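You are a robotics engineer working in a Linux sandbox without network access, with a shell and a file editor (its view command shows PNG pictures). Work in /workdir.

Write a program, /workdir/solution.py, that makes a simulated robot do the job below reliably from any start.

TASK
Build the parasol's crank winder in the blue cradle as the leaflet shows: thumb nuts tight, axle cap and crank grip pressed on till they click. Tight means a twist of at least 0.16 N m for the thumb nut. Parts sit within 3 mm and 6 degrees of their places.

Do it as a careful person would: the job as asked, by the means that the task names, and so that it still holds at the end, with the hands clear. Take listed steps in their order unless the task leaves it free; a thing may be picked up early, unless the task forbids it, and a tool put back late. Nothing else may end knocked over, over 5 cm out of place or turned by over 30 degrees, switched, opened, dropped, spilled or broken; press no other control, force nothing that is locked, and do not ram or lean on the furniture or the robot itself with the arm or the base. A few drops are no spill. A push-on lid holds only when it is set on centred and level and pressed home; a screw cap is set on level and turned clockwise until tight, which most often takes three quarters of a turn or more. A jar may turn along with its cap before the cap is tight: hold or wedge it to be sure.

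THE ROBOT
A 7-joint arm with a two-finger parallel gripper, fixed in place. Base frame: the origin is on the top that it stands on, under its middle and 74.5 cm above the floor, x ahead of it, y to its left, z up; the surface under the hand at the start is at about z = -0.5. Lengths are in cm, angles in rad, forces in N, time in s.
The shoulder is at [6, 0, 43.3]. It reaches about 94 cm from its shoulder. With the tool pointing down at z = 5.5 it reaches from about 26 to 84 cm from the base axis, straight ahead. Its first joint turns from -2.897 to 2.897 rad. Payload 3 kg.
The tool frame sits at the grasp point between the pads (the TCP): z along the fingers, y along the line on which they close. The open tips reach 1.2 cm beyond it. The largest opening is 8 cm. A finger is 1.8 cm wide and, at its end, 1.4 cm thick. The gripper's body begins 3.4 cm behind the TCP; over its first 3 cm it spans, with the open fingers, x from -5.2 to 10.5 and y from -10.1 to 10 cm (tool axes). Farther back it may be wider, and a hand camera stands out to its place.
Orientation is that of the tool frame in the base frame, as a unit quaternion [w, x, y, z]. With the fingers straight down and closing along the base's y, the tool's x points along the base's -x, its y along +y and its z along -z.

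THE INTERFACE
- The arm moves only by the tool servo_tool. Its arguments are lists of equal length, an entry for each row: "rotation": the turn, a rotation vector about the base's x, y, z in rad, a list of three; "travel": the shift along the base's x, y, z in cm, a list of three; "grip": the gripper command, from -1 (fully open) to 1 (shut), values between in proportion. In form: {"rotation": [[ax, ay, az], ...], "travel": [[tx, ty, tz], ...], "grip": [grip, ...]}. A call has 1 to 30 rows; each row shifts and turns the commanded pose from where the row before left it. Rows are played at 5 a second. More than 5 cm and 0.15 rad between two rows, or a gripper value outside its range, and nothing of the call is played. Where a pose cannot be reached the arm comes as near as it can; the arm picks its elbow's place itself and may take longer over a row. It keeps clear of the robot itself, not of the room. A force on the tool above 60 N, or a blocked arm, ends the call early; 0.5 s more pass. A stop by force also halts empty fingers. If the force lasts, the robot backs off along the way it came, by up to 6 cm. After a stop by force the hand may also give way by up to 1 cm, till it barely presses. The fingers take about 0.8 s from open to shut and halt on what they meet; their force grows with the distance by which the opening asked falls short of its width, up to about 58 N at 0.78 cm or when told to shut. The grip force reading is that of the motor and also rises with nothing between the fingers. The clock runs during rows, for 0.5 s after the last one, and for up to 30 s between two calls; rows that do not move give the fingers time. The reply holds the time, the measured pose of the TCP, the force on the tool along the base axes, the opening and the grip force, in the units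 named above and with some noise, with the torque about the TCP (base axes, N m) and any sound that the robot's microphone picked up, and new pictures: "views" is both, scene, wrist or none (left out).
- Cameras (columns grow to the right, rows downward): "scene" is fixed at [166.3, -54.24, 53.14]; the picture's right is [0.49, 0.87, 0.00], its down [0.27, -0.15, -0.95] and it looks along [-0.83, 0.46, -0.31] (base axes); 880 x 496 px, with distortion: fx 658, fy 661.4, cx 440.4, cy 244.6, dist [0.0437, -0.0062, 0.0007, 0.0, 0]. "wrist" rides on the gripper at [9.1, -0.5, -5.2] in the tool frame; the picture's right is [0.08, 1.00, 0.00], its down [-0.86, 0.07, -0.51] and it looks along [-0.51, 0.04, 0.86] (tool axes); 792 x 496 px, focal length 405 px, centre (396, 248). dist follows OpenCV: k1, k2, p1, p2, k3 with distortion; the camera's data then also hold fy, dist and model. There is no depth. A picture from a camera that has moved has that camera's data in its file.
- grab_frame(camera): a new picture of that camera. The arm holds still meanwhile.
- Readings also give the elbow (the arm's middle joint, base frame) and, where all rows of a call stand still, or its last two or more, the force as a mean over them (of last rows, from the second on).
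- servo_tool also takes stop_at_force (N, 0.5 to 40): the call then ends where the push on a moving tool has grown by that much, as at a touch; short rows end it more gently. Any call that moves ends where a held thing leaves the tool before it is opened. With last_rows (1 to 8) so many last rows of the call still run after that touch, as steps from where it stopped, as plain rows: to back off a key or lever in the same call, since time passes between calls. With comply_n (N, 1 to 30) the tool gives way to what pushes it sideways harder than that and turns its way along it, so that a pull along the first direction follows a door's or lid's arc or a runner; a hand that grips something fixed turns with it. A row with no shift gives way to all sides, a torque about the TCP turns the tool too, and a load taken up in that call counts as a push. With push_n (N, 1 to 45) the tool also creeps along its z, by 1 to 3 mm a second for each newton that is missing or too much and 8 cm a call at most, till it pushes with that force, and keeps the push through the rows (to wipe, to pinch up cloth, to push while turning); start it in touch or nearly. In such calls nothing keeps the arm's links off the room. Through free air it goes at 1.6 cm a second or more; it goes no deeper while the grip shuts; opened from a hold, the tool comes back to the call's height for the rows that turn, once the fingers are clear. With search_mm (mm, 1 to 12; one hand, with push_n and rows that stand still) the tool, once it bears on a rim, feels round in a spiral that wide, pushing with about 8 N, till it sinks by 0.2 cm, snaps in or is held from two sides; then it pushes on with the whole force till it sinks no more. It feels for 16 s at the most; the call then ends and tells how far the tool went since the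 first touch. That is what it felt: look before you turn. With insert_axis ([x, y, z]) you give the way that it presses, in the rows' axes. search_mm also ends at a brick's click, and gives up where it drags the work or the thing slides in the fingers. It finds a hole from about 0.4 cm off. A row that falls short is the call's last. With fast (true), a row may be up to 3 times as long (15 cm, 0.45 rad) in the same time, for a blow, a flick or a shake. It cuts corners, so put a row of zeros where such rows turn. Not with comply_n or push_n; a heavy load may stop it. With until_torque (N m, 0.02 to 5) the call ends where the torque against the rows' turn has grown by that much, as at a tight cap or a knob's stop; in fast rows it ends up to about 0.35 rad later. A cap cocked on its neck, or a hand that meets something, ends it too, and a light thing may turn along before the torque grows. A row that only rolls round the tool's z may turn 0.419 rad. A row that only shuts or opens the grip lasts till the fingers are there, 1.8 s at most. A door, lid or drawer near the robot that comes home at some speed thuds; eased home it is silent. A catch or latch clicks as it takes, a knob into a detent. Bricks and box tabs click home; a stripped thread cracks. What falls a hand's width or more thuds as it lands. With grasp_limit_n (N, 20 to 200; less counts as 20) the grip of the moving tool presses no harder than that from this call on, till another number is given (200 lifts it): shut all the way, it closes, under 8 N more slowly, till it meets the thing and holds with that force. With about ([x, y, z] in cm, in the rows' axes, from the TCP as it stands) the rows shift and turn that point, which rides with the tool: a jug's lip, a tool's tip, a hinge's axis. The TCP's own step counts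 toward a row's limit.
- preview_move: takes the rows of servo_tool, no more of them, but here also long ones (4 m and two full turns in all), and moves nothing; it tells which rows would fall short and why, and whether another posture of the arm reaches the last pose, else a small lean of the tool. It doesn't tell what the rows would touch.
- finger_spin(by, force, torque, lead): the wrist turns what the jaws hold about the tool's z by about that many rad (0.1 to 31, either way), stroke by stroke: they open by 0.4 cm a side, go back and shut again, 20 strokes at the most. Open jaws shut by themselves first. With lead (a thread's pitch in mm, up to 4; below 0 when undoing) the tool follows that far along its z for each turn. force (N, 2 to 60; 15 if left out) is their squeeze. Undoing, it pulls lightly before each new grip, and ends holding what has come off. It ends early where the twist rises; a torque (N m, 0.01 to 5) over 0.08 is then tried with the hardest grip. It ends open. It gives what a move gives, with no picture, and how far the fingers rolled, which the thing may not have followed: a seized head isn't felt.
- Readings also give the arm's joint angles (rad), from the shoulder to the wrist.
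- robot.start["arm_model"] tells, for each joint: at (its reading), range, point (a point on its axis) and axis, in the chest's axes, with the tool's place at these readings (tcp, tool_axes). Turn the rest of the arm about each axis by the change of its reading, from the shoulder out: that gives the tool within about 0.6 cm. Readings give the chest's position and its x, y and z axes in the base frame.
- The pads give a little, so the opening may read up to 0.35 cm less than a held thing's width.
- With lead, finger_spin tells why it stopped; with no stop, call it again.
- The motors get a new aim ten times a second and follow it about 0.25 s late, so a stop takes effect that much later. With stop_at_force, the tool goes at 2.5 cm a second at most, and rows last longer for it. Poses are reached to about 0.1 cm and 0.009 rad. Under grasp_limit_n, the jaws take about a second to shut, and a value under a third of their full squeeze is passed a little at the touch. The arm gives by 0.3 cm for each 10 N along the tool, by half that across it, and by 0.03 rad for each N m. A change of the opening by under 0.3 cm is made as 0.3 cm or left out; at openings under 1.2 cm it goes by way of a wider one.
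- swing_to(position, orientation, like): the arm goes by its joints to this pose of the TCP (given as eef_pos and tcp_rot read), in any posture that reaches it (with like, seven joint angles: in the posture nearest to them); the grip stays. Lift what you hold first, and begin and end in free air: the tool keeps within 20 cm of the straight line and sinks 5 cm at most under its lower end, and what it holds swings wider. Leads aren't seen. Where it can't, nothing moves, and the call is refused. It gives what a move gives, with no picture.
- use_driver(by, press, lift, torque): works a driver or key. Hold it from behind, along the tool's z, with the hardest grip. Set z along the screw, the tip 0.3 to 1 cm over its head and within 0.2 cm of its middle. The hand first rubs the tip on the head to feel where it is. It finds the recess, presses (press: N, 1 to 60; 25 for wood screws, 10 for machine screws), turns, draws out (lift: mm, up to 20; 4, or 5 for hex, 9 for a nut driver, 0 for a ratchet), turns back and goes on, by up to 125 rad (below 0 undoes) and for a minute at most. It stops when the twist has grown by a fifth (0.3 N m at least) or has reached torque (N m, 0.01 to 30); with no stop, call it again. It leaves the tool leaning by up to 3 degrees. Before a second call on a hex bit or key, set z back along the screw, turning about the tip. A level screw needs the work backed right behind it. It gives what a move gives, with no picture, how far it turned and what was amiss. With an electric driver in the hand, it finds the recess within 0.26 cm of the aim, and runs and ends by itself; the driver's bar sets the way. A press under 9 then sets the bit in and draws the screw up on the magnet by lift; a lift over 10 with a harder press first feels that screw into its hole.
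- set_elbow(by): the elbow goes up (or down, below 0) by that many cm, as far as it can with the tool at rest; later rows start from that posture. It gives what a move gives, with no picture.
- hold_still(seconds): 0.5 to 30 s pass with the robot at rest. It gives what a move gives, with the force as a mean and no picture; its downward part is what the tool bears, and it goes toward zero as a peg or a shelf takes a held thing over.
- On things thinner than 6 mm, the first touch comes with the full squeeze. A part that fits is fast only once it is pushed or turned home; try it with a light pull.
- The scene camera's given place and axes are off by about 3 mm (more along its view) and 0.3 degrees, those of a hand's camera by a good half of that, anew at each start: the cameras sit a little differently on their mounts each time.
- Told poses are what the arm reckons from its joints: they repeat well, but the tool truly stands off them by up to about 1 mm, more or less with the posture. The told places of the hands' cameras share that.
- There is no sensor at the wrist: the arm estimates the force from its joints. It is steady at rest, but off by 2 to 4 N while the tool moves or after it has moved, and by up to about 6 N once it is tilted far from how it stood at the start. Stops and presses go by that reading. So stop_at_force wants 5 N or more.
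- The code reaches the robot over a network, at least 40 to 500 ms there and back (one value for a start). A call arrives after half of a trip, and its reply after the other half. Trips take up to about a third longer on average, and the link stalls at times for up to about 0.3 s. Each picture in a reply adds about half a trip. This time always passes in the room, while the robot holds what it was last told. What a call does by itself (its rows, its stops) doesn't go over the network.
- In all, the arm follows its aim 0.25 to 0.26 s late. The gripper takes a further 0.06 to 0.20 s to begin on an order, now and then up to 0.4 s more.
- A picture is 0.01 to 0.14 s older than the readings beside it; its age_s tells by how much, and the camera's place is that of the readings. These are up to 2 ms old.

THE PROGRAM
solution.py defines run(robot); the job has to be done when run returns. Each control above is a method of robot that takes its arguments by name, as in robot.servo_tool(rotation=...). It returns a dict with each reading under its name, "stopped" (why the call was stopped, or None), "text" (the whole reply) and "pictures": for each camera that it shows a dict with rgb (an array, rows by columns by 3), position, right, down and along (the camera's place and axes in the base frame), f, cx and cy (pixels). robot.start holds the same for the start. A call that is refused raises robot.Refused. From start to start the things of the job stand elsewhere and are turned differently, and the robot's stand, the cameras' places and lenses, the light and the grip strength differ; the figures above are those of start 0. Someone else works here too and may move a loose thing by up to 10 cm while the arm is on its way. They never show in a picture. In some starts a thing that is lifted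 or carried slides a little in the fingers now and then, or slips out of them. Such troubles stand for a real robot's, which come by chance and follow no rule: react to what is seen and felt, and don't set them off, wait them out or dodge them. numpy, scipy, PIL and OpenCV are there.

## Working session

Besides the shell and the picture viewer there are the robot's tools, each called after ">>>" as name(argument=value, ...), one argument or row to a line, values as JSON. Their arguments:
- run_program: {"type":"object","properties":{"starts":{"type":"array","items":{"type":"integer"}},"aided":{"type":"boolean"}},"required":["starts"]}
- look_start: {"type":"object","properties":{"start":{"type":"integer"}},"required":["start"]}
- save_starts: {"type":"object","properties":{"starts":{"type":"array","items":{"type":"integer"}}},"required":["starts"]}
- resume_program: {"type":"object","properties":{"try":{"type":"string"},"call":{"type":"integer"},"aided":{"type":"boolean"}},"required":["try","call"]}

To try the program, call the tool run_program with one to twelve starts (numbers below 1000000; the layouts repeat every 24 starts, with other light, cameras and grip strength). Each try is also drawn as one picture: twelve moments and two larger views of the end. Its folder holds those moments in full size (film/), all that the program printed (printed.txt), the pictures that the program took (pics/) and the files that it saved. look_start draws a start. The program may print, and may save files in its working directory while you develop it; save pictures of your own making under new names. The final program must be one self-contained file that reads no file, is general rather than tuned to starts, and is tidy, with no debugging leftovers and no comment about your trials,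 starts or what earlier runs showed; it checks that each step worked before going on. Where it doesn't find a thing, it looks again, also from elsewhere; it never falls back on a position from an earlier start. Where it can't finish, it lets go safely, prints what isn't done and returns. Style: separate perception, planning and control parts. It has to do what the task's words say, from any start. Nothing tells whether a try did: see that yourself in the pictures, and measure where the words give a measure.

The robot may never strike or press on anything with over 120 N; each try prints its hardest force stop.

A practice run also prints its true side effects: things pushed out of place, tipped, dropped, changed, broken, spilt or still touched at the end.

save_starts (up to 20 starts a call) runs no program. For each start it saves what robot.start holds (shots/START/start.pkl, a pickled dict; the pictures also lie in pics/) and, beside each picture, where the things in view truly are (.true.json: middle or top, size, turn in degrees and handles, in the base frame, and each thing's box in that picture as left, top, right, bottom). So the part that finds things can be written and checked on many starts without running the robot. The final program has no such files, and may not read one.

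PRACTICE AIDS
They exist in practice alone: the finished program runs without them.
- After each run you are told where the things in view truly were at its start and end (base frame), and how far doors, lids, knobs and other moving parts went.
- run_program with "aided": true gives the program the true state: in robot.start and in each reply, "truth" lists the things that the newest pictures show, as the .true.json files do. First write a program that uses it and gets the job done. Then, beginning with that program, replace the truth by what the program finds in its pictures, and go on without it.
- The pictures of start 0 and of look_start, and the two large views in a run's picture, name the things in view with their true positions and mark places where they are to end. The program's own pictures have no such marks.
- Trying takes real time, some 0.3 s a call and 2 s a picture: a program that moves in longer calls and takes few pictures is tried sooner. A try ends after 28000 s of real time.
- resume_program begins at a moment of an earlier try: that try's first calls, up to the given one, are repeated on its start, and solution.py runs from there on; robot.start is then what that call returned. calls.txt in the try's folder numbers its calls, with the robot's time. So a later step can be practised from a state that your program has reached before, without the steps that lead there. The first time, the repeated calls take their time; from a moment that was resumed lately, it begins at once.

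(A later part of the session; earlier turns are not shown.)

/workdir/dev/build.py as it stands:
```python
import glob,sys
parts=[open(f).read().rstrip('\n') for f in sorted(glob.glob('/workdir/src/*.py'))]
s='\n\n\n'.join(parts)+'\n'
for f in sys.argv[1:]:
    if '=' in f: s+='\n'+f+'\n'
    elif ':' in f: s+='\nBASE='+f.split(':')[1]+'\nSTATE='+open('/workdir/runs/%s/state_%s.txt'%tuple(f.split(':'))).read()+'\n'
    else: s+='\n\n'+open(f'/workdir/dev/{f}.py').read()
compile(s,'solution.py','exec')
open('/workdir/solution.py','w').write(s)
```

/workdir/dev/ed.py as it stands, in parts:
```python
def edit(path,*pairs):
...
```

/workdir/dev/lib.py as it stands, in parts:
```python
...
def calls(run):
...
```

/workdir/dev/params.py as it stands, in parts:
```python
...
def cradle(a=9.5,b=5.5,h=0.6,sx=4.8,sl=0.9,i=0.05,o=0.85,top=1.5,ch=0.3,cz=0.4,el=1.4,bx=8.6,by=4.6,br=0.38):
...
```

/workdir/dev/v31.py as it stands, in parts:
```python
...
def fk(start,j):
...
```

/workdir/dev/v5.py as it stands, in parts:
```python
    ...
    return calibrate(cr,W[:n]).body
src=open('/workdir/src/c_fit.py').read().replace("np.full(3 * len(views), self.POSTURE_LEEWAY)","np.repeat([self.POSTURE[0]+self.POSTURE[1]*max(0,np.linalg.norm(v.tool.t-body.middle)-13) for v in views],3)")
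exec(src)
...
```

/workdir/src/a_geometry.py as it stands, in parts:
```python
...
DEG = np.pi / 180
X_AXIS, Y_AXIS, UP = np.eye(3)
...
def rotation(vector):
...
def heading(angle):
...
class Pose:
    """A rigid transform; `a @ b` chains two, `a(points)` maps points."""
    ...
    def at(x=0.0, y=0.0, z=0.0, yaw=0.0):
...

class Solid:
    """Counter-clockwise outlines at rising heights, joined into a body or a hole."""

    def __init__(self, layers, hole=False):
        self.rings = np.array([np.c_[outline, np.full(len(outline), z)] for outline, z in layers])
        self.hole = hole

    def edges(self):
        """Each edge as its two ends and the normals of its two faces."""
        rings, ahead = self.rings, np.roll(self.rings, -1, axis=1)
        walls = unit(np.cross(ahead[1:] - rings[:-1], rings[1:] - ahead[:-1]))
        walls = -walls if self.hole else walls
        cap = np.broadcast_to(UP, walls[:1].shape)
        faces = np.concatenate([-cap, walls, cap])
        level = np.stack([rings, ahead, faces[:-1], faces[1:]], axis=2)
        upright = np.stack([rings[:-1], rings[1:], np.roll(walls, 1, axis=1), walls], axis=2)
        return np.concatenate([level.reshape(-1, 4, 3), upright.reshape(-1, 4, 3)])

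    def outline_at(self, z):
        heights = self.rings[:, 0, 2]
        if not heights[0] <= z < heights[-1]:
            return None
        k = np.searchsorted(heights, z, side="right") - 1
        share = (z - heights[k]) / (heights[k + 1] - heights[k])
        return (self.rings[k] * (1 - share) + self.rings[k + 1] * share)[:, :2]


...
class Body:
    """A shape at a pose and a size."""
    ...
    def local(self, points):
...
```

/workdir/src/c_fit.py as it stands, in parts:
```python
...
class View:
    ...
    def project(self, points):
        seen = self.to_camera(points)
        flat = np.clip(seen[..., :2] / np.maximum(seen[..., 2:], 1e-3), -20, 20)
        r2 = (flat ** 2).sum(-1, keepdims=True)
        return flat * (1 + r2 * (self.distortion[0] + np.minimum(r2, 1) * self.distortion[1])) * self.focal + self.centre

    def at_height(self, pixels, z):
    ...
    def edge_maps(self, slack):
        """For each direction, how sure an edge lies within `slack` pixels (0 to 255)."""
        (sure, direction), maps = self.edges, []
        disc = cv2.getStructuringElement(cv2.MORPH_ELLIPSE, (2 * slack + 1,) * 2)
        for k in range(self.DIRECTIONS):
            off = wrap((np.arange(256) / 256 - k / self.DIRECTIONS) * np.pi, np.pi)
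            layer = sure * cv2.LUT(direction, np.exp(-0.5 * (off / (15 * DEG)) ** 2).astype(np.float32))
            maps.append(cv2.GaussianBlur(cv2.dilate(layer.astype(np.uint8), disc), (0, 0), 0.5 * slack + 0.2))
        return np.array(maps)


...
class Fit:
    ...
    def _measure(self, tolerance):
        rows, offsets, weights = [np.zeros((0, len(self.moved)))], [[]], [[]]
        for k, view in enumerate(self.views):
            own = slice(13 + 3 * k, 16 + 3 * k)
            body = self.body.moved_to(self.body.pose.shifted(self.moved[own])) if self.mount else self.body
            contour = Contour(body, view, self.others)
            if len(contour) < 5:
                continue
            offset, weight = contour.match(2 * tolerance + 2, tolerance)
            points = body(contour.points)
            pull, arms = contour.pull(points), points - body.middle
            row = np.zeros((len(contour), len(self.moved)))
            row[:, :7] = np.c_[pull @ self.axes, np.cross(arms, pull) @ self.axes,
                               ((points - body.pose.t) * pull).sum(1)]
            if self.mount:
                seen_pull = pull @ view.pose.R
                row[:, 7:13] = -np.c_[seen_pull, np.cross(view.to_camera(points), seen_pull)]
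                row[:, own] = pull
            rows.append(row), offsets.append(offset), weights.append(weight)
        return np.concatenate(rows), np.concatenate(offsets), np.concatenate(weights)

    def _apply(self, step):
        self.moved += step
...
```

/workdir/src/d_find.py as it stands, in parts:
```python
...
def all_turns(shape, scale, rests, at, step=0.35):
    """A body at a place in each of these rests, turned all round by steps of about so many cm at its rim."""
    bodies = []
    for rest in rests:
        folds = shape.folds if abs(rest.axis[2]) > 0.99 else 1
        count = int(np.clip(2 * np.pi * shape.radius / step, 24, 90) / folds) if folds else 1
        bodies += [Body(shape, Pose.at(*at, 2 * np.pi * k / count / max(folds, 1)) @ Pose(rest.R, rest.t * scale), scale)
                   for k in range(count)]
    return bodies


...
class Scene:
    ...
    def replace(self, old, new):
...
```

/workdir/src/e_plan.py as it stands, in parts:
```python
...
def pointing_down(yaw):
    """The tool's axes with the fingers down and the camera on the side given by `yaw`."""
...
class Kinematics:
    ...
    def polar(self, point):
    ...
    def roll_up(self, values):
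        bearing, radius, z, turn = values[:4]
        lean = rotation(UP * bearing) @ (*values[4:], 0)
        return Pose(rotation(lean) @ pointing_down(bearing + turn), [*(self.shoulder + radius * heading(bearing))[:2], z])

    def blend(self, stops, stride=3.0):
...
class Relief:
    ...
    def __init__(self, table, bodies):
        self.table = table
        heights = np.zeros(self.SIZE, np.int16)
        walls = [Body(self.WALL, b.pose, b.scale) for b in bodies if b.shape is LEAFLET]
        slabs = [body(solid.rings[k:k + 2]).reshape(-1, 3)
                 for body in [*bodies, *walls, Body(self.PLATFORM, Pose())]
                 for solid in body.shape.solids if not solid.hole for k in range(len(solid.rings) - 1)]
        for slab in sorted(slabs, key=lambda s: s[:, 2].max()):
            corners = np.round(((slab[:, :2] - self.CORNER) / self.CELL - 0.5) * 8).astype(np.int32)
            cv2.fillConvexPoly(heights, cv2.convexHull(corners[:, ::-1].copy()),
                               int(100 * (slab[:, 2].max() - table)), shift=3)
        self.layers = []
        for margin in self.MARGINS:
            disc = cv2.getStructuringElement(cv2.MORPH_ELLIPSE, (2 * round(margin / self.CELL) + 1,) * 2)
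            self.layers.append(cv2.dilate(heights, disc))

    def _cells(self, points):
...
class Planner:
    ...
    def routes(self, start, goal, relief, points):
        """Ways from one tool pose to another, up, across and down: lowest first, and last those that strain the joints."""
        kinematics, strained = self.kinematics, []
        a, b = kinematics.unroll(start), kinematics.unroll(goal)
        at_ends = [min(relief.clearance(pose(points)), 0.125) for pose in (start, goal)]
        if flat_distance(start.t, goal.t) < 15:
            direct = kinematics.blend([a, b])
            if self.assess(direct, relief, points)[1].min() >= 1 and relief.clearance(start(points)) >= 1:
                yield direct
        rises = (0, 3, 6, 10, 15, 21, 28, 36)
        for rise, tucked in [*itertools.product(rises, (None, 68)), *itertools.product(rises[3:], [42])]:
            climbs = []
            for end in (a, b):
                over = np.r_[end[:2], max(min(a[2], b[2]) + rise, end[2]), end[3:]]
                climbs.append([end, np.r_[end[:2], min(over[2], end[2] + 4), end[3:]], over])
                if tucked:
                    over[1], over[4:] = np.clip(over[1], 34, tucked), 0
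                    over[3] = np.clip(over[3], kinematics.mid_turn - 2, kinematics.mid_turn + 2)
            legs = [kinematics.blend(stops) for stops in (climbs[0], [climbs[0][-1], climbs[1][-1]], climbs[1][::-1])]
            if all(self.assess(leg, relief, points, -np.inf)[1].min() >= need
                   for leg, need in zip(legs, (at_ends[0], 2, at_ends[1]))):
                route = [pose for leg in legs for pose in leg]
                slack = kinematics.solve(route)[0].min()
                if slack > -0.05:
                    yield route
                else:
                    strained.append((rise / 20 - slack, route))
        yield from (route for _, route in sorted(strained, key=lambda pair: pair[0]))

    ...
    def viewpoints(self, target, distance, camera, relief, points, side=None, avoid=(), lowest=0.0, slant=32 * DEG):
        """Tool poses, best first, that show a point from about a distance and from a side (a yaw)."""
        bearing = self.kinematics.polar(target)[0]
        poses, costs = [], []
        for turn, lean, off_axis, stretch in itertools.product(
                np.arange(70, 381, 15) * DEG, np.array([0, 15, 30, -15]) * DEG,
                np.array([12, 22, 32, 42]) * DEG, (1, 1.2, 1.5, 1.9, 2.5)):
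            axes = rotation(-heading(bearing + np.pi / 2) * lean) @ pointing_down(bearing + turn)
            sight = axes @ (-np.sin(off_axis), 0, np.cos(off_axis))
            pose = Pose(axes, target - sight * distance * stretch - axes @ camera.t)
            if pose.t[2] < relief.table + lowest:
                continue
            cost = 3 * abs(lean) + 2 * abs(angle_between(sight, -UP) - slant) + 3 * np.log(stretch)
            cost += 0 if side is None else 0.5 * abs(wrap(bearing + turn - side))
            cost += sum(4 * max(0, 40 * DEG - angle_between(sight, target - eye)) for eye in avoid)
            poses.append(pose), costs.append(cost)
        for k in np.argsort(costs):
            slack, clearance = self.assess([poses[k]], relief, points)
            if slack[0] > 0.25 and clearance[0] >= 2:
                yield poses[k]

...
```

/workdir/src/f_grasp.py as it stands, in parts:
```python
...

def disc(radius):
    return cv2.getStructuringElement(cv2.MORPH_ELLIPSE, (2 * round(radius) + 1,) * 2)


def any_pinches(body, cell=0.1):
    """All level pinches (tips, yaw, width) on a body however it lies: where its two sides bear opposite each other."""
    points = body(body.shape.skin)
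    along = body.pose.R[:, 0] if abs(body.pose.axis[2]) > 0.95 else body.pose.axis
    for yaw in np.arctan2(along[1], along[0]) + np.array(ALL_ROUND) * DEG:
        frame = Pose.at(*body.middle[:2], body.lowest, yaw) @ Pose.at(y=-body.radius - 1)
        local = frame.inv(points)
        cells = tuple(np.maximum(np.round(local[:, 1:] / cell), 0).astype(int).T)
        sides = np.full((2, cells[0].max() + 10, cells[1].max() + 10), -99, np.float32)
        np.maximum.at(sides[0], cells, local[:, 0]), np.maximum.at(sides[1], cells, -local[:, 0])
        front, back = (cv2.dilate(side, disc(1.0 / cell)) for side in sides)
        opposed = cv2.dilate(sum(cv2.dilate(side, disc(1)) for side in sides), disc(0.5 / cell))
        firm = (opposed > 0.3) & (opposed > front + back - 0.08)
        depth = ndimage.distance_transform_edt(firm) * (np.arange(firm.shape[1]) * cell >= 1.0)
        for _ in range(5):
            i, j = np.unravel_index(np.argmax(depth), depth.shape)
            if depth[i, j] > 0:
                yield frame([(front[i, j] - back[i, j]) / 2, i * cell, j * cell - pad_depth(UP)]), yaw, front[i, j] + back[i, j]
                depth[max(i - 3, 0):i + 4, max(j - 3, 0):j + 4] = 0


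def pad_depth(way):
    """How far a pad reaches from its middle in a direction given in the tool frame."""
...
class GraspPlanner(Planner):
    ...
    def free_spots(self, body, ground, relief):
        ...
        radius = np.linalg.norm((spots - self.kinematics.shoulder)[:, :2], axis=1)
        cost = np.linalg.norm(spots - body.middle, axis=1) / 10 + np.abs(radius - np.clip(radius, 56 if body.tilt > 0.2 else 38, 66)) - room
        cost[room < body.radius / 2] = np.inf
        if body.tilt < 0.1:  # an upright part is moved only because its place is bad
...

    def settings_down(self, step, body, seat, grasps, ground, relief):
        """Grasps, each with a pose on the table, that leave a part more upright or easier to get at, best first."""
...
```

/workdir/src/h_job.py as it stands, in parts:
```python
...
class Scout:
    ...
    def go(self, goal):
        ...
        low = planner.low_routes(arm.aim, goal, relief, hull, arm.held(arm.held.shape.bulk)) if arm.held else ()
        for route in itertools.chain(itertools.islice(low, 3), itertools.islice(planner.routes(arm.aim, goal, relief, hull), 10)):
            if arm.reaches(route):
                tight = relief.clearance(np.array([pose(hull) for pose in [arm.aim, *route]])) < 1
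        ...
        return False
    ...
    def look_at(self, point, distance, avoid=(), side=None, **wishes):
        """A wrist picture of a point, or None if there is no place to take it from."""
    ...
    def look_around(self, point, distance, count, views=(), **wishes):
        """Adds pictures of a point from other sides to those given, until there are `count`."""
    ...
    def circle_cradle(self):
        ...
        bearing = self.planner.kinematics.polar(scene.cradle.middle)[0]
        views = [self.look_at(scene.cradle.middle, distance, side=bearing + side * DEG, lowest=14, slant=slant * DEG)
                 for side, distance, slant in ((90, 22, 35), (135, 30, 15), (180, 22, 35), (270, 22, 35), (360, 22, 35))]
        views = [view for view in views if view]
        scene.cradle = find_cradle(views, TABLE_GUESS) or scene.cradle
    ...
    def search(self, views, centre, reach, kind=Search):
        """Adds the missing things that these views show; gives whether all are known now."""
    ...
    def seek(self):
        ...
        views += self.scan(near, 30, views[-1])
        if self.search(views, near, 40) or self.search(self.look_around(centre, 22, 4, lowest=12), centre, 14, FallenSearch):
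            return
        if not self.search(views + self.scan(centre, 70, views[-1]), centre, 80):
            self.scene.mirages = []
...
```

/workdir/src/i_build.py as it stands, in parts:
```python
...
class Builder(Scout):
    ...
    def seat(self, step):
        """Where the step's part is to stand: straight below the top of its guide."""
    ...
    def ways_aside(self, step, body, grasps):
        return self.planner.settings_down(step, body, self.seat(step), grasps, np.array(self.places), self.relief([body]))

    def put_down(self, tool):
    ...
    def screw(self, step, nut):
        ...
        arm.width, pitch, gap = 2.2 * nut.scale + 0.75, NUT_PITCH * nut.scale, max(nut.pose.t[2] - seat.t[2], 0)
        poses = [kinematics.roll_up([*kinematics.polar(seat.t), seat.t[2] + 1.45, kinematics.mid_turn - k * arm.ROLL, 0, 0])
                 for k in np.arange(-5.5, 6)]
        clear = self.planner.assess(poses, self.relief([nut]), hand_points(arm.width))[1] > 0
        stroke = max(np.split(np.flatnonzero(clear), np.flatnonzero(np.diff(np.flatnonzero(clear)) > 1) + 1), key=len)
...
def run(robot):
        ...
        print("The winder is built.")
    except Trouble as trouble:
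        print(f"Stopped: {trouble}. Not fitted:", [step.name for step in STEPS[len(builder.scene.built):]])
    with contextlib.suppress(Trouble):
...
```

```bash
cd /workdir/dev && cat > e_tmp.py <<'EOF'
from ed import edit
edit('src/c_fit.py',
("""        return flat * (1 + r2 * (self.distortion[0] + np.minimum(r2, 1) * self.distortion[1])) * self.focal + self.centre
""","""        stretch = 1 + r2 * (self.distortion[0] + np.minimum(r2, 1) * self.distortion[1])
        return flat * stretch * self.focal + self.centre
"""),
("""            rows.append(row), offsets.append(offset), weights.append(weight)
""","""            rows.append(row)
            offsets.append(offset)
            weights.append(weight)
"""))
edit('src/d_find.py',
("""        bodies += [Body(shape, Pose.at(*at, 2 * np.pi * k / count / max(folds, 1)) @ Pose(rest.R, rest.t * scale), scale)
                   for k in range(count)]
""","""        bodies += [Body(shape, Pose.at(*at, yaw) @ Pose(rest.R, rest.t * scale), scale)
                   for yaw in np.linspace(0, 2 * np.pi / max(folds, 1), count, endpoint=False)]
"""))
edit('src/e_plan.py',
("""        return Pose(rotation(lean) @ pointing_down(bearing + turn), [*(self.shoulder + radius * heading(bearing))[:2], z])
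""","""        x, y, _ = self.shoulder + radius * heading(bearing)
        return Pose(rotation(lean) @ pointing_down(bearing + turn), (x, y, z))
"""),
("up, across and down: lowest first, and last those that strain the joints.","up, across and down: lowest first, those that strain the joints last."),
("""            poses.append(pose), costs.append(cost)
""","""            poses.append(pose)
            costs.append(cost)
"""),
("""        self.layers = []
        for margin in self.MARGINS:
            disc = cv2.getStructuringElement(cv2.MORPH_ELLIPSE, (2 * round(margin / self.CELL) + 1,) * 2)
            self.layers.append(cv2.dilate(heights, disc))
""","""        self.layers = [cv2.dilate(heights, disc(margin / self.CELL)) for margin in self.MARGINS]
"""))
edit('src/c_fit.py',
("""        disc = cv2.getStructuringElement(cv2.MORPH_ELLIPSE, (2 * slack + 1,) * 2)
""",""),("layer.astype(np.uint8), disc)","layer.astype(np.uint8), disc(slack))"))
edit('src/a_geometry.py',
("""class Solid:""",'''def disc(radius):
    """A round brush of so many cells, to widen maps with."""
    return cv2.getStructuringElement(cv2.MORPH_ELLIPSE, (2 * round(radius) + 1,) * 2)


class Solid:'''))
edit('src/f_grasp.py',
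("""def disc(radius):
    return cv2.getStructuringElement(cv2.MORPH_ELLIPSE, (2 * round(radius) + 1,) * 2)


""",""),
("""        np.maximum.at(sides[0], cells, local[:, 0]), np.maximum.at(sides[1], cells, -local[:, 0])
""","""        np.maximum.at(sides[0], cells, local[:, 0])
        np.maximum.at(sides[1], cells, -local[:, 0])
"""),
("""                yield frame([(front[i, j] - back[i, j]) / 2, i * cell, j * cell - pad_depth(UP)]), yaw, front[i, j] + back[i, j]
""","""                tips = frame([(front[i, j] - back[i, j]) / 2, i * cell, j * cell - pad_depth(UP)])
                yield tips, yaw, front[i, j] + back[i, j]
"""),
("""        cost = np.linalg.norm(spots - body.middle, axis=1) / 10 + np.abs(radius - np.clip(radius, 56 if body.tilt > 0.2 else 38, 66)) - room
""","""        handy = np.clip(radius, 56 if body.tilt > 0.2 else 38, 66)
        cost = np.linalg.norm(spots - body.middle, axis=1) / 10 + np.abs(radius - handy) - room
"""))
edit('src/h_job.py',
("""        for route in itertools.chain(itertools.islice(low, 3), itertools.islice(planner.routes(arm.aim, goal, relief, hull), 10)):
""","""        high = planner.routes(arm.aim, goal, relief, hull)
        for route in itertools.chain(itertools.islice(low, 3), itertools.islice(high, 10)):
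"""),
("""        views = [self.look_at(scene.cradle.middle, distance, side=bearing + side * DEG, lowest=14, slant=slant * DEG)
                 for side, distance, slant in ((90, 22, 35), (135, 30, 15), (180, 22, 35), (270, 22, 35), (360, 22, 35))]
""","""        stations = ((90, 22, 35), (135, 30, 15), (180, 22, 35), (270, 22, 35), (360, 22, 35))
        views = [self.look_at(scene.cradle.middle, distance, side=bearing + side * DEG, lowest=14, slant=slant * DEG)
                 for side, distance, slant in stations]
"""),
("""        if self.search(views, near, 40) or self.search(self.look_around(centre, 22, 4, lowest=12), centre, 14, FallenSearch):
            return
""","""        if self.search(views, near, 40):
            return
        if self.search(self.look_around(centre, 22, 4, lowest=12) or views, centre, 14, FallenSearch):
            return
"""))
edit('src/i_build.py',
("""        return self.planner.settings_down(step, body, self.seat(step), grasps, np.array(self.places), self.relief([body]))
""",'''        """Grasps, each with a free place on the table for the part, best first."""
        ground, relief = np.array(self.places), self.relief([body])
        return self.planner.settings_down(step, body, self.seat(step), grasps, ground, relief)
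'''),
("""        poses = [kinematics.roll_up([*kinematics.polar(seat.t), seat.t[2] + 1.45, kinematics.mid_turn - k * arm.ROLL, 0, 0])
                 for k in np.arange(-5.5, 6)]
""","""        poses = [kinematics.roll_up([*kinematics.polar(seat.t), seat.t[2] + 1.45, turn, 0, 0])
                 for turn in kinematics.mid_turn - np.arange(-5.5, 6) * arm.ROLL]
"""),
("""    except Trouble as trouble:
        print(f"Stopped: {trouble}. Not fitted:",""","""    except Exception as trouble:  # whatever went wrong, the hand is to end empty and clear
        print(f"Stopped: {trouble}. Not fitted:","""))
EOF
python3 e_tmp.py; cd ..; cat > dev/final.py <<'EOF'
import glob,re,ast
parts=[open(f).read().rstrip('\n') for f in sorted(glob.glob('/workdir/src/*.py'))]
s='\n\n\n'.join(parts)+'\n'
s=re.sub(r'(?m)^ +note\(.*\n','',s)
compile(s,'solution.py','exec')
open('/workdir/solution.py','w').write(s)
t=ast.parse(s); words=re.findall(r'\w+',s)
for n in ast.walk(t):
    names=[n.name] if isinstance(n,(ast.FunctionDef,ast.ClassDef)) else [n.id] if isinstance(n,ast.Name) and isinstance(n.ctx,ast.Store) else [n.attr] if isinstance(n,ast.Attribute) and isinstance(n.ctx,ast.Store) else []
    for k in names:
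        if words.count(k)<2 and not k.startswith('__'): print('unused',k)
    if isinstance(n,ast.FunctionDef):
        st={m.id for m in ast.walk(n) if isinstance(m,ast.Name) and isinstance(m.ctx,ast.Store)}|{a.arg for a in n.args.args}; ld={m.id for m in ast.walk(n) if isinstance(m,ast.Name) and isinstance(m.ctx,ast.Load)}
        if st-ld-{'_','self'}: print('unused local',n.name,st-ld-{'_','self'})
print(len(s.split('\n')),'lines; long:',[i+1 for i,l in enumerate(s.split('\n')) if len(l)>120], [w for w in ('note','pp','nm','dump','truth') if w in words])
EOF
python3 dev/final.py
```

```text
unused local ignored {'shape'}
2165 lines; long: [] []
```

```bash
cd /workdir && python3 dev/build.py TRIES=10 dbg rec && df -h . | tail -1 && du -sh runs
```

```text
/dev/vda        252G  7.0G   75G   9% /
4.9G	runs
```

>>> run_program(
  starts=[241,246,247,248,249,250],
  aided=true,
)

```text
start 241: the program ran to its end; ended at 1424 s after 895 calls; force stops 0; side effects: none; picture: runs/046_start241/film.png
truly, at the start (base frame, cm): green winder case middle [19.6, -17.0, 3.3], turned -82.0 degrees; brass bush middle [32.5, 6.8, 0.6], turned 174.0 degrees; hex axle middle [35.7, -7.1, 4.7], turned -90.0 degrees; cord spool middle [44.0, 30.2, 0.7], turned 13.0 degrees; ratchet wheel middle [32.4, 23.7, 0.5], turned -94.0 degrees; red pawl middle [61.7, 30.5, 0.4], turned -164.0 degrees; green hood middle [62.4, 17.9, 2.4], turned 93.0 degrees; brass bush middle [29.4, 3.5, 0.6], turned 28.0 degrees; crank arm middle [28.4, 27.8, 1.3], turned 43.0 degrees; thumb nut middle [70.3, 20.7, 0.5], turned -152.0 degrees; thumb nut middle [57.5, 31.7, 0.5], turned -83.0 degrees; red axle cap middle [35.0, 17.2, 0.6], turned -51.0 degrees; crank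 grip middle [81.1, 1.3, 1.0], turned 153.0 degrees; leaflet middle [57.3, -16.3, 12.7], turned -150.0 degrees; wooden axle block middle [35.7, -7.1, 1.2], turned -179.0 degrees
truly, at the end (base frame, cm): green winder case middle [47.7, 13.8, 4.2], turned -150.0 degrees; brass bush middle [48.4, 14.2, 7.3], turned 29.0 degrees; green hood middle [47.8, 13.8, 4.8], turned -150.0 degrees; crank arm middle [46.1, 12.9, 9.5], turned -151.0 degrees; thumb nut middle [53.0, 16.8, 7.2], turned -74.0 degrees; thumb nut middle [42.5, 10.8, 7.2], turned -47.0 degrees; red axle cap middle [48.4, 14.2, 10.1], turned 162.0 degrees; crank grip middle [43.5, 11.4, 10.9], turned -55.0 degrees; wooden axle block middle [35.7, -7.1, 1.2], turned -179.0 degrees; leaflet middle [57.3, -16.3, 12.7], turned -150.0 degrees
[531 p156] ===== withdrawal STATE 891
real 1371 cpu 164 pics 156 mem 654

start 246: the program ran to its end; ended at 1165 s after 701 calls; force stops 0; side effects: none; picture: runs/046_start246/film.png
truly, at the start (base frame, cm): green winder case middle [15.7, 33.4, 2.4], turned 26.0 degrees; brass bush middle [40.3, 10.5, -0.2], turned -112.0 degrees; hex axle middle [66.2, 33.5, 3.7], turned 58.0 degrees; cord spool middle [38.4, 34.0, -0.1], turned 167.0 degrees; ratchet wheel middle [37.4, 0.8, -0.2], turned -125.0 degrees; red pawl middle [59.4, 12.8, -0.3], turned 165.0 degrees; green hood middle [84.3, 19.3, 1.6], turned -179.0 degrees; brass bush middle [71.5, 13.3, -0.2], turned -167.0 degrees; crank arm middle [52.8, 16.3, 0.5], turned -4.0 degrees; thumb nut middle [32.2, 23.2, -0.2], turned 129.0 degrees; thumb nut middle [66.3, 25.5, -0.2], turned 28.0 degrees; red axle cap middle [21.2, 9.6, -0.1], turned -7.0 degrees; crank grip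 middle [52.2, 34.7, 0.2], turned -27.0 degrees; wooden axle block middle [66.2, 33.5, 0.4], turned 2.0 degrees
truly, at the end (base frame, cm): green winder case middle [49.6, 25.3, 3.2], turned 1.0 degrees; brass bush middle [49.1, 25.1, 6.2], turned -118.0 degrees; green hood middle [49.6, 25.1, 3.8], turned 1.0 degrees; crank arm middle [51.5, 25.1, 8.2], turned 0.0 degrees; thumb nut middle [55.3, 25.4, 6.0], turned 123.0 degrees; thumb nut middle [44.0, 25.1, 6.0], turned 18.0 degrees; red axle cap middle [49.1, 25.1, 8.7], turned 27.0 degrees; crank grip middle [54.4, 25.1, 9.5], turned -68.0 degrees; wooden axle block middle [66.2, 33.5, 0.4], turned 2.0 degrees; leaflet middle [50.2, 55.7, 13.0], turned 3.0 degrees
[427 p116] ===== withdrawal STATE 699
real 1345 cpu 140 pics 116 mem 528

start 247: the program ran to its end; ended at 1438 s after 766 calls; force stops 0; side effects: none; picture: runs/046_start247/film.png
truly, at the start (base frame, cm): green winder case middle [37.1, 4.9, 3.4], turned 147.0 degrees; brass bush middle [11.1, 32.0, 0.6], turned -11.0 degrees; hex axle middle [34.8, 54.9, 4.7], turned 173.0 degrees; cord spool middle [36.5, 17.8, 0.8], turned -12.0 degrees; ratchet wheel middle [22.3, 17.3, 0.6], turned -53.0 degrees; red pawl middle [36.3, 63.5, 0.5], turned -100.0 degrees; green hood middle [24.0, 76.6, 2.5], turned 171.0 degrees; brass bush middle [14.6, 37.9, 0.6], turned 131.0 degrees; crank arm middle [62.2, 47.2, 1.4], turned -61.0 degrees; thumb nut middle [51.1, 55.2, 0.6], turned -76.0 degrees; thumb nut middle [20.0, 42.5, 0.6], turned 67.0 degrees; red axle cap middle [20.0, 25.8, 0.7], turned 166.0 degrees; crank grip middle [42.5, 47.7, 1.1], turned -134.0 degrees
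truly, at the end (base frame, cm): green winder case middle [30.4, 35.7, 4.2], turned 55.0 degrees; green hood middle [30.2, 35.6, 4.9], turned 55.0 degrees; brass bush middle [29.9, 35.1, 7.4], turned -125.0 degrees; crank arm middle [31.3, 37.3, 9.5], turned 56.0 degrees; thumb nut middle [27.0, 30.8, 7.2], turned -150.0 degrees; thumb nut middle [33.8, 40.5, 7.2], turned 0.0 degrees; red axle cap middle [29.9, 35.1, 10.1], turned -141.0 degrees; crank grip middle [33.0, 39.8, 10.9], turned -26.0 degrees; leaflet middle [5.5, 50.4, 13.5], turned 61.0 degrees; wooden axle block middle [34.8, 54.9, 1.3], turned 75.0 degrees
[474 p114] ===== withdrawal STATE 764
real 1509 cpu 250 pics 114 mem 526

start 248: the program ran to its end; ended at 1073 s after 732 calls; force stops 0; side effects: none; picture: runs/046_start248/film.png
truly, at the start (base frame, cm): green winder case middle [69.0, 29.8, 3.0], turned 134.0 degrees; brass bush middle [58.0, 57.6, 0.4], turned 64.0 degrees; hex axle middle [43.0, 10.6, 4.2], turned 3.0 degrees; cord spool middle [40.6, 37.0, 0.5], turned -60.0 degrees; ratchet wheel middle [57.8, 46.5, 0.4], turned -36.0 degrees; red pawl middle [22.5, 4.2, 0.3], turned -126.0 degrees; green hood middle [48.3, -4.1, 2.2], turned -35.0 degrees; brass bush middle [74.6, 41.2, 0.4], turned 26.0 degrees; crank arm middle [57.8, 14.0, 1.1], turned -62.0 degrees; thumb nut middle [32.5, 18.7, 0.4], turned -125.0 degrees; thumb nut middle [40.8, 18.7, 0.4], turned -103.0 degrees; red axle cap middle [76.8, 44.7, 0.5], turned 138.0 degrees; crank grip middle [68.7, 51.1, 0.8], turned 150.0 degrees; wooden axle block middle [43.0, 10.6, 1.0], turned -139.0 degrees; leaflet middle [77.6, 10.7, 13.1], turned -134.0 degrees
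truly, at the end (base frame, cm): green winder case middle [50.4, 26.6, 3.8], turned -135.0 degrees; green hood middle [50.3, 26.7, 4.4], turned -135.0 degrees; brass bush middle [50.8, 27.1, 6.8], turned -75.0 degrees; crank arm middle [49.1, 25.4, 8.8], turned -135.0 degrees; thumb nut middle [46.4, 22.7, 6.6], turned -74.0 degrees; thumb nut middle [54.3, 30.6, 6.6], turned -52.0 degrees; red axle cap middle [50.9, 27.1, 9.3], turned 103.0 degrees; crank grip middle [47.2, 23.4, 10.1], turned -70.0 degrees; wooden axle block middle [43.0, 10.6, 1.0], turned -139.0 degrees; leaflet middle [77.6, 10.7, 13.1], turned -134.0 degrees
[452 p116] ===== withdrawal STATE 730
real 1267 cpu 118 pics 116 mem 534

start 249: the program ran to its end; ended at 1262 s after 814 calls; force stops 0; side effects: none; picture: runs/046_start249/film.png
truly, at the start (base frame, cm): green winder case middle [22.7, 43.2, 2.3], turned 140.0 degrees; brass bush middle [35.2, 6.8, -0.2], turned -122.0 degrees; hex axle middle [75.0, 13.5, 3.5], turned -166.0 degrees; cord spool middle [70.5, -9.8, -0.1], turned -106.0 degrees; ratchet wheel middle [41.7, 4.7, -0.2], turned 143.0 degrees; red pawl middle [36.7, 29.7, -0.3], turned 9.0 degrees; green hood middle [87.9, 5.6, 1.5], turned -10.0 degrees; brass bush middle [87.5, 14.3, -0.2], turned -98.0 degrees; crank arm middle [46.8, 27.0, 0.5], turned 112.0 degrees; thumb nut middle [40.7, 29.0, -0.2], turned -51.0 degrees; thumb nut middle [40.6, 14.0, -0.2], turned -125.0 degrees; red axle cap middle [62.3, 24.3, -0.1], turned -5.0 degrees; crank grip middle [43.4, 18.0, 0.2], turned 120.0 degrees; wooden axle block middle [75.0, 13.5, 0.4], turned -23.0 degrees; leaflet middle [66.8, 42.4, 12.4], turned -13.0 degrees
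truly, at the end (base frame, cm): green winder case middle [56.6, 13.2, 3.1], turned -12.0 degrees; green hood middle [56.7, 13.1, 3.7], turned -13.0 degrees; brass bush middle [56.2, 13.3, 6.0], turned -57.0 degrees; crank arm middle [58.5, 12.8, 7.9], turned -12.0 degrees; thumb nut middle [51.3, 14.3, 5.8], turned -130.0 degrees; thumb nut middle [62.0, 12.0, 5.8], turned 163.0 degrees; red axle cap middle [56.2, 13.3, 8.4], turned -26.0 degrees; crank grip middle [61.2, 12.2, 9.1], turned -18.0 degrees; wooden axle block middle [75.0, 13.5, 0.4], turned -23.0 degrees; leaflet middle [66.8, 42.4, 12.4], turned -13.0 degrees
[495 p132] ===== withdrawal STATE 812
real 1457 cpu 129 pics 132 mem 545

start 250: the program ran to its end; ended at 961 s after 641 calls; force stops 0; side effects: none; picture: runs/046_start250/film.png
truly, at the start (base frame, cm): green winder case middle [82.1, 36.5, 2.8], turned 85.0 degrees; brass bush middle [44.6, 29.0, 0.3], turned 178.0 degrees; hex axle middle [69.6, 37.7, 4.0], turned 89.0 degrees; cord spool middle [55.6, 40.4, 0.4], turned -146.0 degrees; ratchet wheel middle [71.3, 17.0, 0.2], turned -63.0 degrees; red pawl middle [61.5, 16.0, 0.1], turned -177.0 degrees; green hood middle [28.2, 37.2, 2.0], turned 66.0 degrees; brass bush middle [44.6, 36.1, 0.3], turned -119.0 degrees; crank arm middle [76.8, 19.8, 1.0], turned -57.0 degrees; thumb nut middle [70.8, 24.5, 0.2], turned -147.0 degrees; thumb nut middle [62.4, 35.0, 0.2], turned -94.0 degrees; red axle cap middle [71.3, 11.8, 0.3], turned 48.0 degrees; crank grip middle [25.9, 24.7, 0.7], turned 153.0 degrees; leaflet middle [63.0, 55.7, 11.9], turned 6.0 degrees
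truly, at the end (base frame, cm): green winder case middle [56.8, 24.5, 3.6], turned 4.0 degrees; green hood middle [56.8, 24.5, 4.2], turned 4.0 degrees; brass bush middle [56.2, 24.5, 6.5], turned -109.0 degrees; crank arm middle [58.7, 24.7, 8.5], turned 4.0 degrees; thumb nut middle [62.3, 25.0, 6.3], turned 121.0 degrees; thumb nut middle [51.3, 24.1, 6.3], turned -97.0 degrees; red axle cap middle [56.3, 24.5, 9.0], turned 64.0 degrees; crank grip middle [61.5, 24.9, 9.7], turned -78.0 degrees; wooden axle block middle [69.6, 37.7, 0.9], turned -5.0 degrees
[395 p104] ===== withdrawal STATE 639
real 1002 cpu 106 pics 104 mem 531
```

```bash
cd /workdir && python3 - <<'EOF'
s=open('dev/brief').read()
s=s.replace("elif k=='aside': l=l[:l.index('aside')+5]+' tilt %.0f'%v[6]","elif k=='aside': l=l[:l.index('aside')+5]+' tilt %.0f'%v[6]; asides[prev]=asides.get(prev,0)+1; show=asides[prev]>1")
s=s.replace("prev=''\n","prev=''; asides={}\n")
s=s.replace("show=v[1]>0.2\n","show=0.12<v[1]<0.22 or v[1]>0.5\n").replace("show=v[0]<0.5 or","show=v[0]<0.42 or").replace("show=v[1]<0.5 or","show=v[1]<0.45 or").replace("show=v[0]<0.4 or","show=v[0]<0.36 or")
s=s.replace("        if show:\n","        if l.startswith('real'): show=False\n        if show:\n")
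s=s.replace("m=re.search(r'heard: (\\w+)',l)","m=re.search(r'heard: (\\w+)|leant.*|passed its limit',l)")
open('dev/brief','w').write(s)
EOF
dev/brief 46
```

```text
## 046_start241
 spool S 225: [133 p49] held .71 465 [-.26 -.02 1.06] r[-.3 -.3 -1.3]
 ratchet wheel S 264: [150 p54] measure .31 .36 moved [-.04 .03 .1] tilt .16 low .15
[150 p54] forget RATCHET
ratchet wheel: it is not where it was seen
 ratchet wheel S 271: [154 p57] search Search RATCHET None
[154 p57] search FallenSearch RATCHET None
[160 p63] search Search RATCHET None
[166 p67] search FallenSearch RATCHET None
[184 p79] search Search RATCHET None
ratchet wheel: it was not found
 ratchet wheel S 354: [186 p81] guide .08 .10 [-.07 .4 3.56] r[-1.5 -.5 -.7]
[191 p84] search Search RATCHET .51 [32.38 23.67 -.13] r[.1 . 26.5]
 pawl S 408: [225 p94] held .56 227 [.35 -.02 .21] r[.9 -.8 -.4]
 hood S 465: [270 p105] check .47 .47 [-.02 .04 .19] r[. . -.2] free .47 [-.04 .06 .2] r[.6 .3 -.1]
 first thumb nut S 501: [300 p109] twirled .82 12
[304 p109] tighten 1.18 .14
 second thumb nut S 560: [332 p115] lowered [.04 . .97] drop .00 False | [333 p115] searched [-.28 -.18 .65]
[334 p115] pushed [-.17 -.12 .62] False
[357 p115] tighten .08 .18
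 upper bush S 629: [375 p121] host HOOD .61 528 [-.18 -.01 .07] r[-. -. -.7]
 crank arm S 672: crank arm: it slipped out of the fingers
 crank arm S 691: [411 p129] search Search CRANK .52 [31.02 26.53 -.1] r[. .1 12.1]
[431 p135] host HOOD .48 740 [.27 -.09 -.02] r[-. . -.]
[431 p135] check .37 .43 [-.19 .02 -.07] r[-. . -.3] free .51 [-.3 .02 -.02] r[.3 2.7 .1]
crank arm: it does not sit in its place
 axle cap S 770: [488 p147] host CRANK .56 533 [-.11 -.2 -.05] r[-.4 -.3 1.5]
[488 p147] check .48 .48 [-.08 -.14 .05] r[. -. -.] free .56 [-.08 -.19 -.01] r[.5 -.1 -3.5]
 crank grip S 846: [511 p154] held .55 242 [.05 -.05 -.03] r[.1 -2.4 -1.3]
 crank's turn S 891: The winder is built.
  call 483 heard: snap;  call 526 heard: snap;
## 046_start246
[24 p21] search Search RATCHET .42 [37.26 .75 -.74] r[-.1 . -5.8]
 case S 64: [26 p23] forget CAP
case: something near it has moved
 case S 70: [33 p26] search Search CAP .61 [21.17 9.6 -.73] r[-. -. 4.2]
 axle S 167: [91 p40] measure .30 .36 moved [.01 .01 .07] tilt .12 low .45
 hood S 325: [193 p69] held .60 899 [.39 .01 1.22] r[-.4 . -.]
[193 p69] host CASE .32 161 [.01 -.01 .] r[-. . .]
 second thumb nut S 418: [276 p82] tighten 2.86 .16
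 axle cap S 582: [362 p102] closed 1.85 want 1.95 [.18 -.21 -.24] r[.2 .5 -.1]
 crank grip S 638: [397 p112] host CRANK .45 320 [-.01 -.03 .02] r[2.5 1. 1.]
[417 p114] check .54 .54 [.04 .04 .14] r[. . -.] free .66 [-.06 .04 .17] r[.2 2. -4.6]
 crank's turn S 684: [417 p114] swing 2.67
[427 p116] host CRANK .61 307 [-.08 -.02 -.01] r[-2.6 -.2 -4.8]
 crank's turn S 699: [427 p116] swing -2.07
The winder is built.
  call 361 leant on something, up to 62 N hardest press of base, trunk or arm so far: 58 N stops so far: 1 stopped in row 3: the arm was blocked (forearm on the robot's body); the commanded pose is now the measured one;  call 362 leant on something, up to 9 N hardest press of base, trunk or arm so far: 58 N stops so far: 1;  call 381 heard: snap;  call 413 heard: snap;
## 046_start247
[24 p21] search Search RATCHET .40 [22.24 17.34 -.09] r[-.2 -. 7.5]
[24 p21] search Search CRANK .42 [60.77 49.5 -.16] r[.2 . -60.2]
 lower bush S 123: [62 p32] measure .64 .64 moved [-.15 -.32 -.03] tilt .06 low .06
 pawl S 310: [176 p61] held .46 227 [.03 -. .01] r[.2 -2.3 1.]
[180 p61] lowered [. -.02 .88] drop .00 False | [181 p61] searched [-.12 -.07 .04]
[183 p61] pushed [-.11 -.05 .] False
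[187 p63] check .40 .40 [.01 .03 .02] r[. -. .6] free .40 [.01 .04 .03] r[.4 .1 .9]
 hood S 370: [218 p72] host CASE .25 393 [-.03 .02 -.02] r[. . .2]
 first thumb nut S 400: [252 p76] twirled .89 12
 second thumb nut S 494: [313 p85] twirled .83 12
 crank's turn S 764: The winder is built.
  call 436 heard: snap;  call 470 heard: snap;
## 046_start248
 pawl S 271: [171 p60] check .40 .40 [-.01 -. .02] r[-. . -.5] free .42 [-.03 -. .01] r[-.1 1.9 -.5]
 axle cap S 577: [364 p99] down [.12 .03 .21]
 crank grip S 675: [419 p110] measure .64 .64 moved [.16 -.28 -.06] tilt 83.43 low -.02
[427 p112] held .57 222 [.06 -.02 -.03] r[. -3. -.7]
 crank's turn S 717: [444 p114] swing -4.75
[452 p116] host CRANK .67 316 [-.02 -.04 -.02] r[-1.5 -.9 6.2]
 crank's turn S 730: The winder is built.
  call 400 heard: snap;  call 439 heard: snap;
## 046_start249
 axle S 150: axle: it slipped out of the fingers
 axle S 169: [96 p37] guide .08 .09 [-.26 -.15 .58] r[-. .9 -13.3]
[101 p40] search Search AXLE .47 [64.62 22.07 -.24] r[-76.8 -46.8 2.1]
 axle S 211: [118 p45] forget CAP
axle: something near it has moved
 axle S 217: [122 p48] search Search CAP .72 [66.38 27.78 -.69] r[-. -. 7.6]
 crank arm S 591: crank arm: it slipped out of the fingers
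 crank arm S 611: [370 p108] search Search CRANK .49 [56.16 25.04 .54] r[-8. 117.9 -116.5]
[384 p111] down [.04 .01 .35]
 crank arm S 648: [389 p113] measure .49 .57 moved [-.43 .02 -1.] tilt 90.20 low .10
[389 p113] aside tilt 21
 crank arm S 671: [406 p116] measure .57 .67 moved [.5 .16 -.26] tilt .38 low -.03
 crank grip S 759: [495 p132] check .46 .46 [. -.01 .15] r[. . .] free .63 [-.09 -.01 .18] r[.3 2.2 7.4]
 crank's turn S 812: The winder is built.
  call 364 heard: thud;  call 454 heard: snap;  call 490 heard: snap;
## 046_start250
 case S 84: [56 p27] lowered [.01 .04 .69] drop .00 False | [57 p27] searched [.01 -. .06]
[59 p27] pushed [.01 -. .05] False
 crank grip S 591: [395 p104] host CRANK .68 372 [.02 .1 .06] r[2.1 -.1 -.4]
 crank's turn S 639: The winder is built.
  call 357 heard: snap;  call 391 heard: snap;
```

```bash
cd /workdir/dev && grep -A6 "axle cap STATE 582" ../runs/046_start246/log.txt | cut -c1-170; grep -E "^(35[7-9]|36[0-3]) " ../runs/046_start246/calls_log.txt | cut -c1-200; cat > v34.py <<'EOF'
from v31 import *
for d in sorted(glob.glob('/workdir/runs/0[34]*')):
    run=os.path.basename(d)
    if not os.path.exists(d+'/calls.pkl') or run<'031': continue
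    C=calls(run)
    if 'arm_model' not in C[0][2]: continue
    k=0; best=None
    for name,kw,r in C[1:]:
        if 'eef_pos' not in r: continue
        k+=1; J,A=fk(C[0][2],r['joint angles']); w=J[5]-[6,0,0]; b=w+6.5*A[5]; e=J[3]-[6,0,0]
        row=(round(min(np.hypot(*w[:2]),np.hypot(*b[:2])),1),run,k,'wrist',w.round(1),'bulge',b.round(1),'LEANT' if 'leant' in r['text'] else '',np.round(r['joint angles'],2))
        if 'leant' in r['text'] and row[0]<30: print(*row)
        elif best is None or row[0]<best[0]: best=row
    if best[0]<19.5: print('   ',*best)
    del C
EOF
python3 v34.py
```

```text
[354 p99] ===== axle cap STATE 582
[356 p101] measure 0.77 0.77 moved [0.01 0.03 0.02] tilt 0.02 low 0.10
[356 p101] aside [0.51 0.   1.44] r[177.   -0.  -32.8] tilt 21.00 [30.   30.   -0.81] r[ 0.  0. 20.]
[362 p102] closed 1.85 want 1.95 [ 0.18 -0.21 -0.24] r[ 0.2  0.5 -0.1]
[364 p102] down [-0.03  0.02  0.19]
[366 p102] ===== axle cap STATE 603
[371 p104] measure 0.63 0.63 moved [-0.02  0.03 -0.03] tilt 0.11 low 0.01
357 servo_ 994.1 [-1.67, 1.17, -4.02]  -> [22.58, 9.58, 3.13] F [-0.8, 0.8, -1.8] Tz 0.11 op 3.35 0.1
358 servo_ 996.3 [-0.78, -0.13, -1.97] {'stop_at_force': 14} -> [21.81, 9.37, 1.16] F [0.6, 0.7, -3.3] Tz 0.17 op 3.35 0.0
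359 servo_ 997.3 [0.0, 0.05, -0.04]  -> [21.82, 9.37, 1.18] F [0.8, 0.5, -3.4] Tz 0.17 op 3.35 0.0
360 servo_ 998.2 [-0.0, 0.05, -0.06]  -> [21.85, 9.46, 1.08] F [-0.2, 0.2, -2.6] Tz 0.11 op 3.35 0.0
361 servo_ 999.8 [-0.14, 0.04, -0.37] {'stop_at_force': 7} -> [21.96, 9.62, 0.87] F [-1.0, 0.1, -2.6] Tz 0.09 op 3.35 0.1 the forearm leant on something, up to 62 N hardest press of base, trunk or arm
362 servo_ 1001.1 [0.0, 0.0, 0.0] {'grasp_limit_n': 200} -> [21.97, 9.63, 0.87] F [-1.03, 0.11, -2.5] Tz 0.09 op 1.85 62.6 the forearm leant on something, up to 9 N hardest press of base, trunk or arm
363 servo_ 1006.2 [8.52, 20.56, 1.06]  -> [30.39, 30.23, 1.95] F [-1.8, -0.2, 0.1] Tz 0.11 op 1.85 62.0 hardest press of base, trunk or arm so far: 58 N stops so far: 1
    17.9 031_start1 283 wrist [24.  -1.2 26.9] bulge [17.9  1.2 26.9]  [ 0.73  0.69 -0.62  2.8  -1.02 -0.45 -2.36]
    16.4 031_start2 201 wrist [  5.1 -19.4  23.9] bulge [  8.6 -13.9  23.9]  [-0.8   0.74 -0.36  2.83 -0.56 -0.46 -2.19]
    17.1 031_start27 112 wrist [21.7  6.3 22. ] bulge [15.5  7.3 23.4]  [ 0.57  0.76 -0.21  2.73 -1.05 -0.2  -2.  ]
    19.3 031_start35 271 wrist [ 15.9 -10.8  28.8] bulge [19.1 -5.1 28.7]  [-0.54  0.46 -0.05  2.95 -0.08 -0.27 -0.33]
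    19.3 031_start5 59 wrist [-17.5 -13.3  30.7] bulge [-11.4 -15.5  30.6]  [-2.21  0.38 -0.25  2.91 -0.52 -0.17 -2.89]
    16.4 032_start2 222 wrist [  4.2 -21.2  21.8] bulge [  6.5 -15.1  21.8]  [-0.68  0.88 -0.47  2.75 -0.73 -0.55 -2.09]
    16.0 032_start5 67 wrist [18.9 -5.6 26.1] bulge [16.   0.2 26.4]  [ 0.13  0.62 -0.31  2.89 -0.63 -0.02 -3.01]
    14.8 032_start6 341 wrist [19.5  5.  29.9] bulge [13.3  6.6 31. ]  [ 0.25  0.4  -0.    2.95 -1.08  0.09 -1.49]
    16.9 032_start8 206 wrist [13.1 10.7 30.6] bulge [15.  16.9 29.7]  [ 0.29  0.39  0.32  3.04  0.93 -0.04 -2.85]
    17.9 032_start9 44 wrist [22.1 -0.  27.1] bulge [17.3  4.3 27.1]  [ 0.48  0.58 -0.38  2.85 -0.7  -0.33 -1.56]
    18.2 034_start6 1 wrist [24.1  0.6 19.2] bulge [18.2 -0.5 21.4]  [ 0.36  0.87 -0.23  2.64 -1.62 -0.26 -1.35]
    16.2 036_start12 216 wrist [ 13.5 -13.9  27.5] bulge [14.4 -7.5 27.5]  [-0.35  0.56 -0.35  2.92 -0.55 -0.36 -2.58]
    17.0 036_start14 134 wrist [  0.1 -20.7  22.5] bulge [  4.7 -16.3  23.9]  [-1.45  0.74 -0.08  2.79 -0.75 -0.22 -2.02]
    18.3 036_start5 138 wrist [18.3 -2.5 27.1] bulge [17.8  4.  27.1]  [ 0.01  0.55 -0.11  2.93 -0.17 -0.35 -1.66]
    17.3 036_start8 199 wrist [16.7  4.5 30.7] bulge [19.4 10.3 29.7]  [ 0.27  0.36 -0.    3.03  0.71  0.01  0.95]
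    16.1 043_start17 408 wrist [18.2  8.1 24.4] bulge [12.2 10.5 25.4]  [ 0.66  0.68 -0.18  2.84 -0.71 -0.18 -2.44]
    16.3 043_start19 251 wrist [18.4 -4.2 27.1] bulge [16.2  1.9 27.1]  [ 0.18  0.58 -0.31  2.93 -0.45 -0.37 -1.31]
    17.1 043_start21 48 wrist [ 10.3 -17.7  25.4] bulge [ 12.6 -11.6  25.4]  [-0.6   0.66 -0.33  2.86 -0.54 -0.4  -0.68]
    14.3 043_start5 276 wrist [17.4 -2.9 30.4] bulge [14.   2.6 31.2]  [-0.03  0.38 -0.12  3.02 -0.7   0.   -2.56]
    18.8 044_start133 198 wrist [24.   7.1 27.8] bulge [17.5  6.8 27.8]  [ 1.07  0.66 -0.64  2.78 -1.12 -0.42 -2.31]
    16.7 044_start16 54 wrist [18.3 10.1 22.7] bulge [12.  11.6 22.7]  [ 1.05  0.8  -0.38  2.79 -0.61 -0.48 -2.19]
    16.7 044_start18 386 wrist [21.1  4.6 29.9] bulge [15.2  7.1 31. ]  [ 0.03  0.41  0.16  2.91 -1.    0.14 -1.61]
    17.2 044_start22 291 wrist [ 10.1 -17.5  22.8] bulge [ 12.7 -11.6  23.9]  [-0.93  0.73 -0.08  2.8  -0.62 -0.18 -2.35]
    18.4 044_start23 133 wrist [18.3 -2.1 22.5] bulge [20.7  4.  22.5]  [-0.3   0.76  0.13  2.84  0.19 -0.46 -0.91]
    17.5 044_start44 420 wrist [20.3 -5.5 19.4] bulge [17.5 -0.3 22.3]  [-0.61  0.89  0.22  2.71 -0.94 -0.29 -1.26]
    16.0 045_start133 59 wrist [18.5  6.4 29.9] bulge [12.8  9.6 30.5]  [ 0.52  0.41 -0.15  2.96 -0.7   0.03  1.52]
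    17.0 046_start241 368 wrist [18.6  3.  28. ] bulge [14.9  8.3 28. ]  [ 0.47  0.52 -0.24  2.94 -0.38 -0.33 -1.12]
13.8 046_start246 361 wrist [17.4  1.  21.6] bulge [12.8  5.1 23.7] LEANT [ 0.14  0.81 -0.05  2.83 -0.81 -0.23 -2.02]
13.8 046_start246 362 wrist [17.4  0.9 21.6] bulge [12.9  5.  23.7] LEANT [ 0.14  0.81 -0.06  2.83 -0.81 -0.23 -2.02]
    13.8 046_start246 358 wrist [17.4  0.7 21.9] bulge [12.9  4.8 24. ]  [ 0.12  0.79 -0.05  2.84 -0.82 -0.21 -2.03]
    19.4 046_start247 408 wrist [12.5 17.4 30.2] bulge [ 6.1 18.4 30.2]  [ 1.17  0.4  -0.19  2.92 -0.43 -0.18 -1.66]
    18.3 046_start249 50 wrist [23.4 -1.  27.6] bulge [18.1  2.7 27.6]  [ 0.53  0.58 -0.47  2.82 -0.86 -0.33 -1.43]
```

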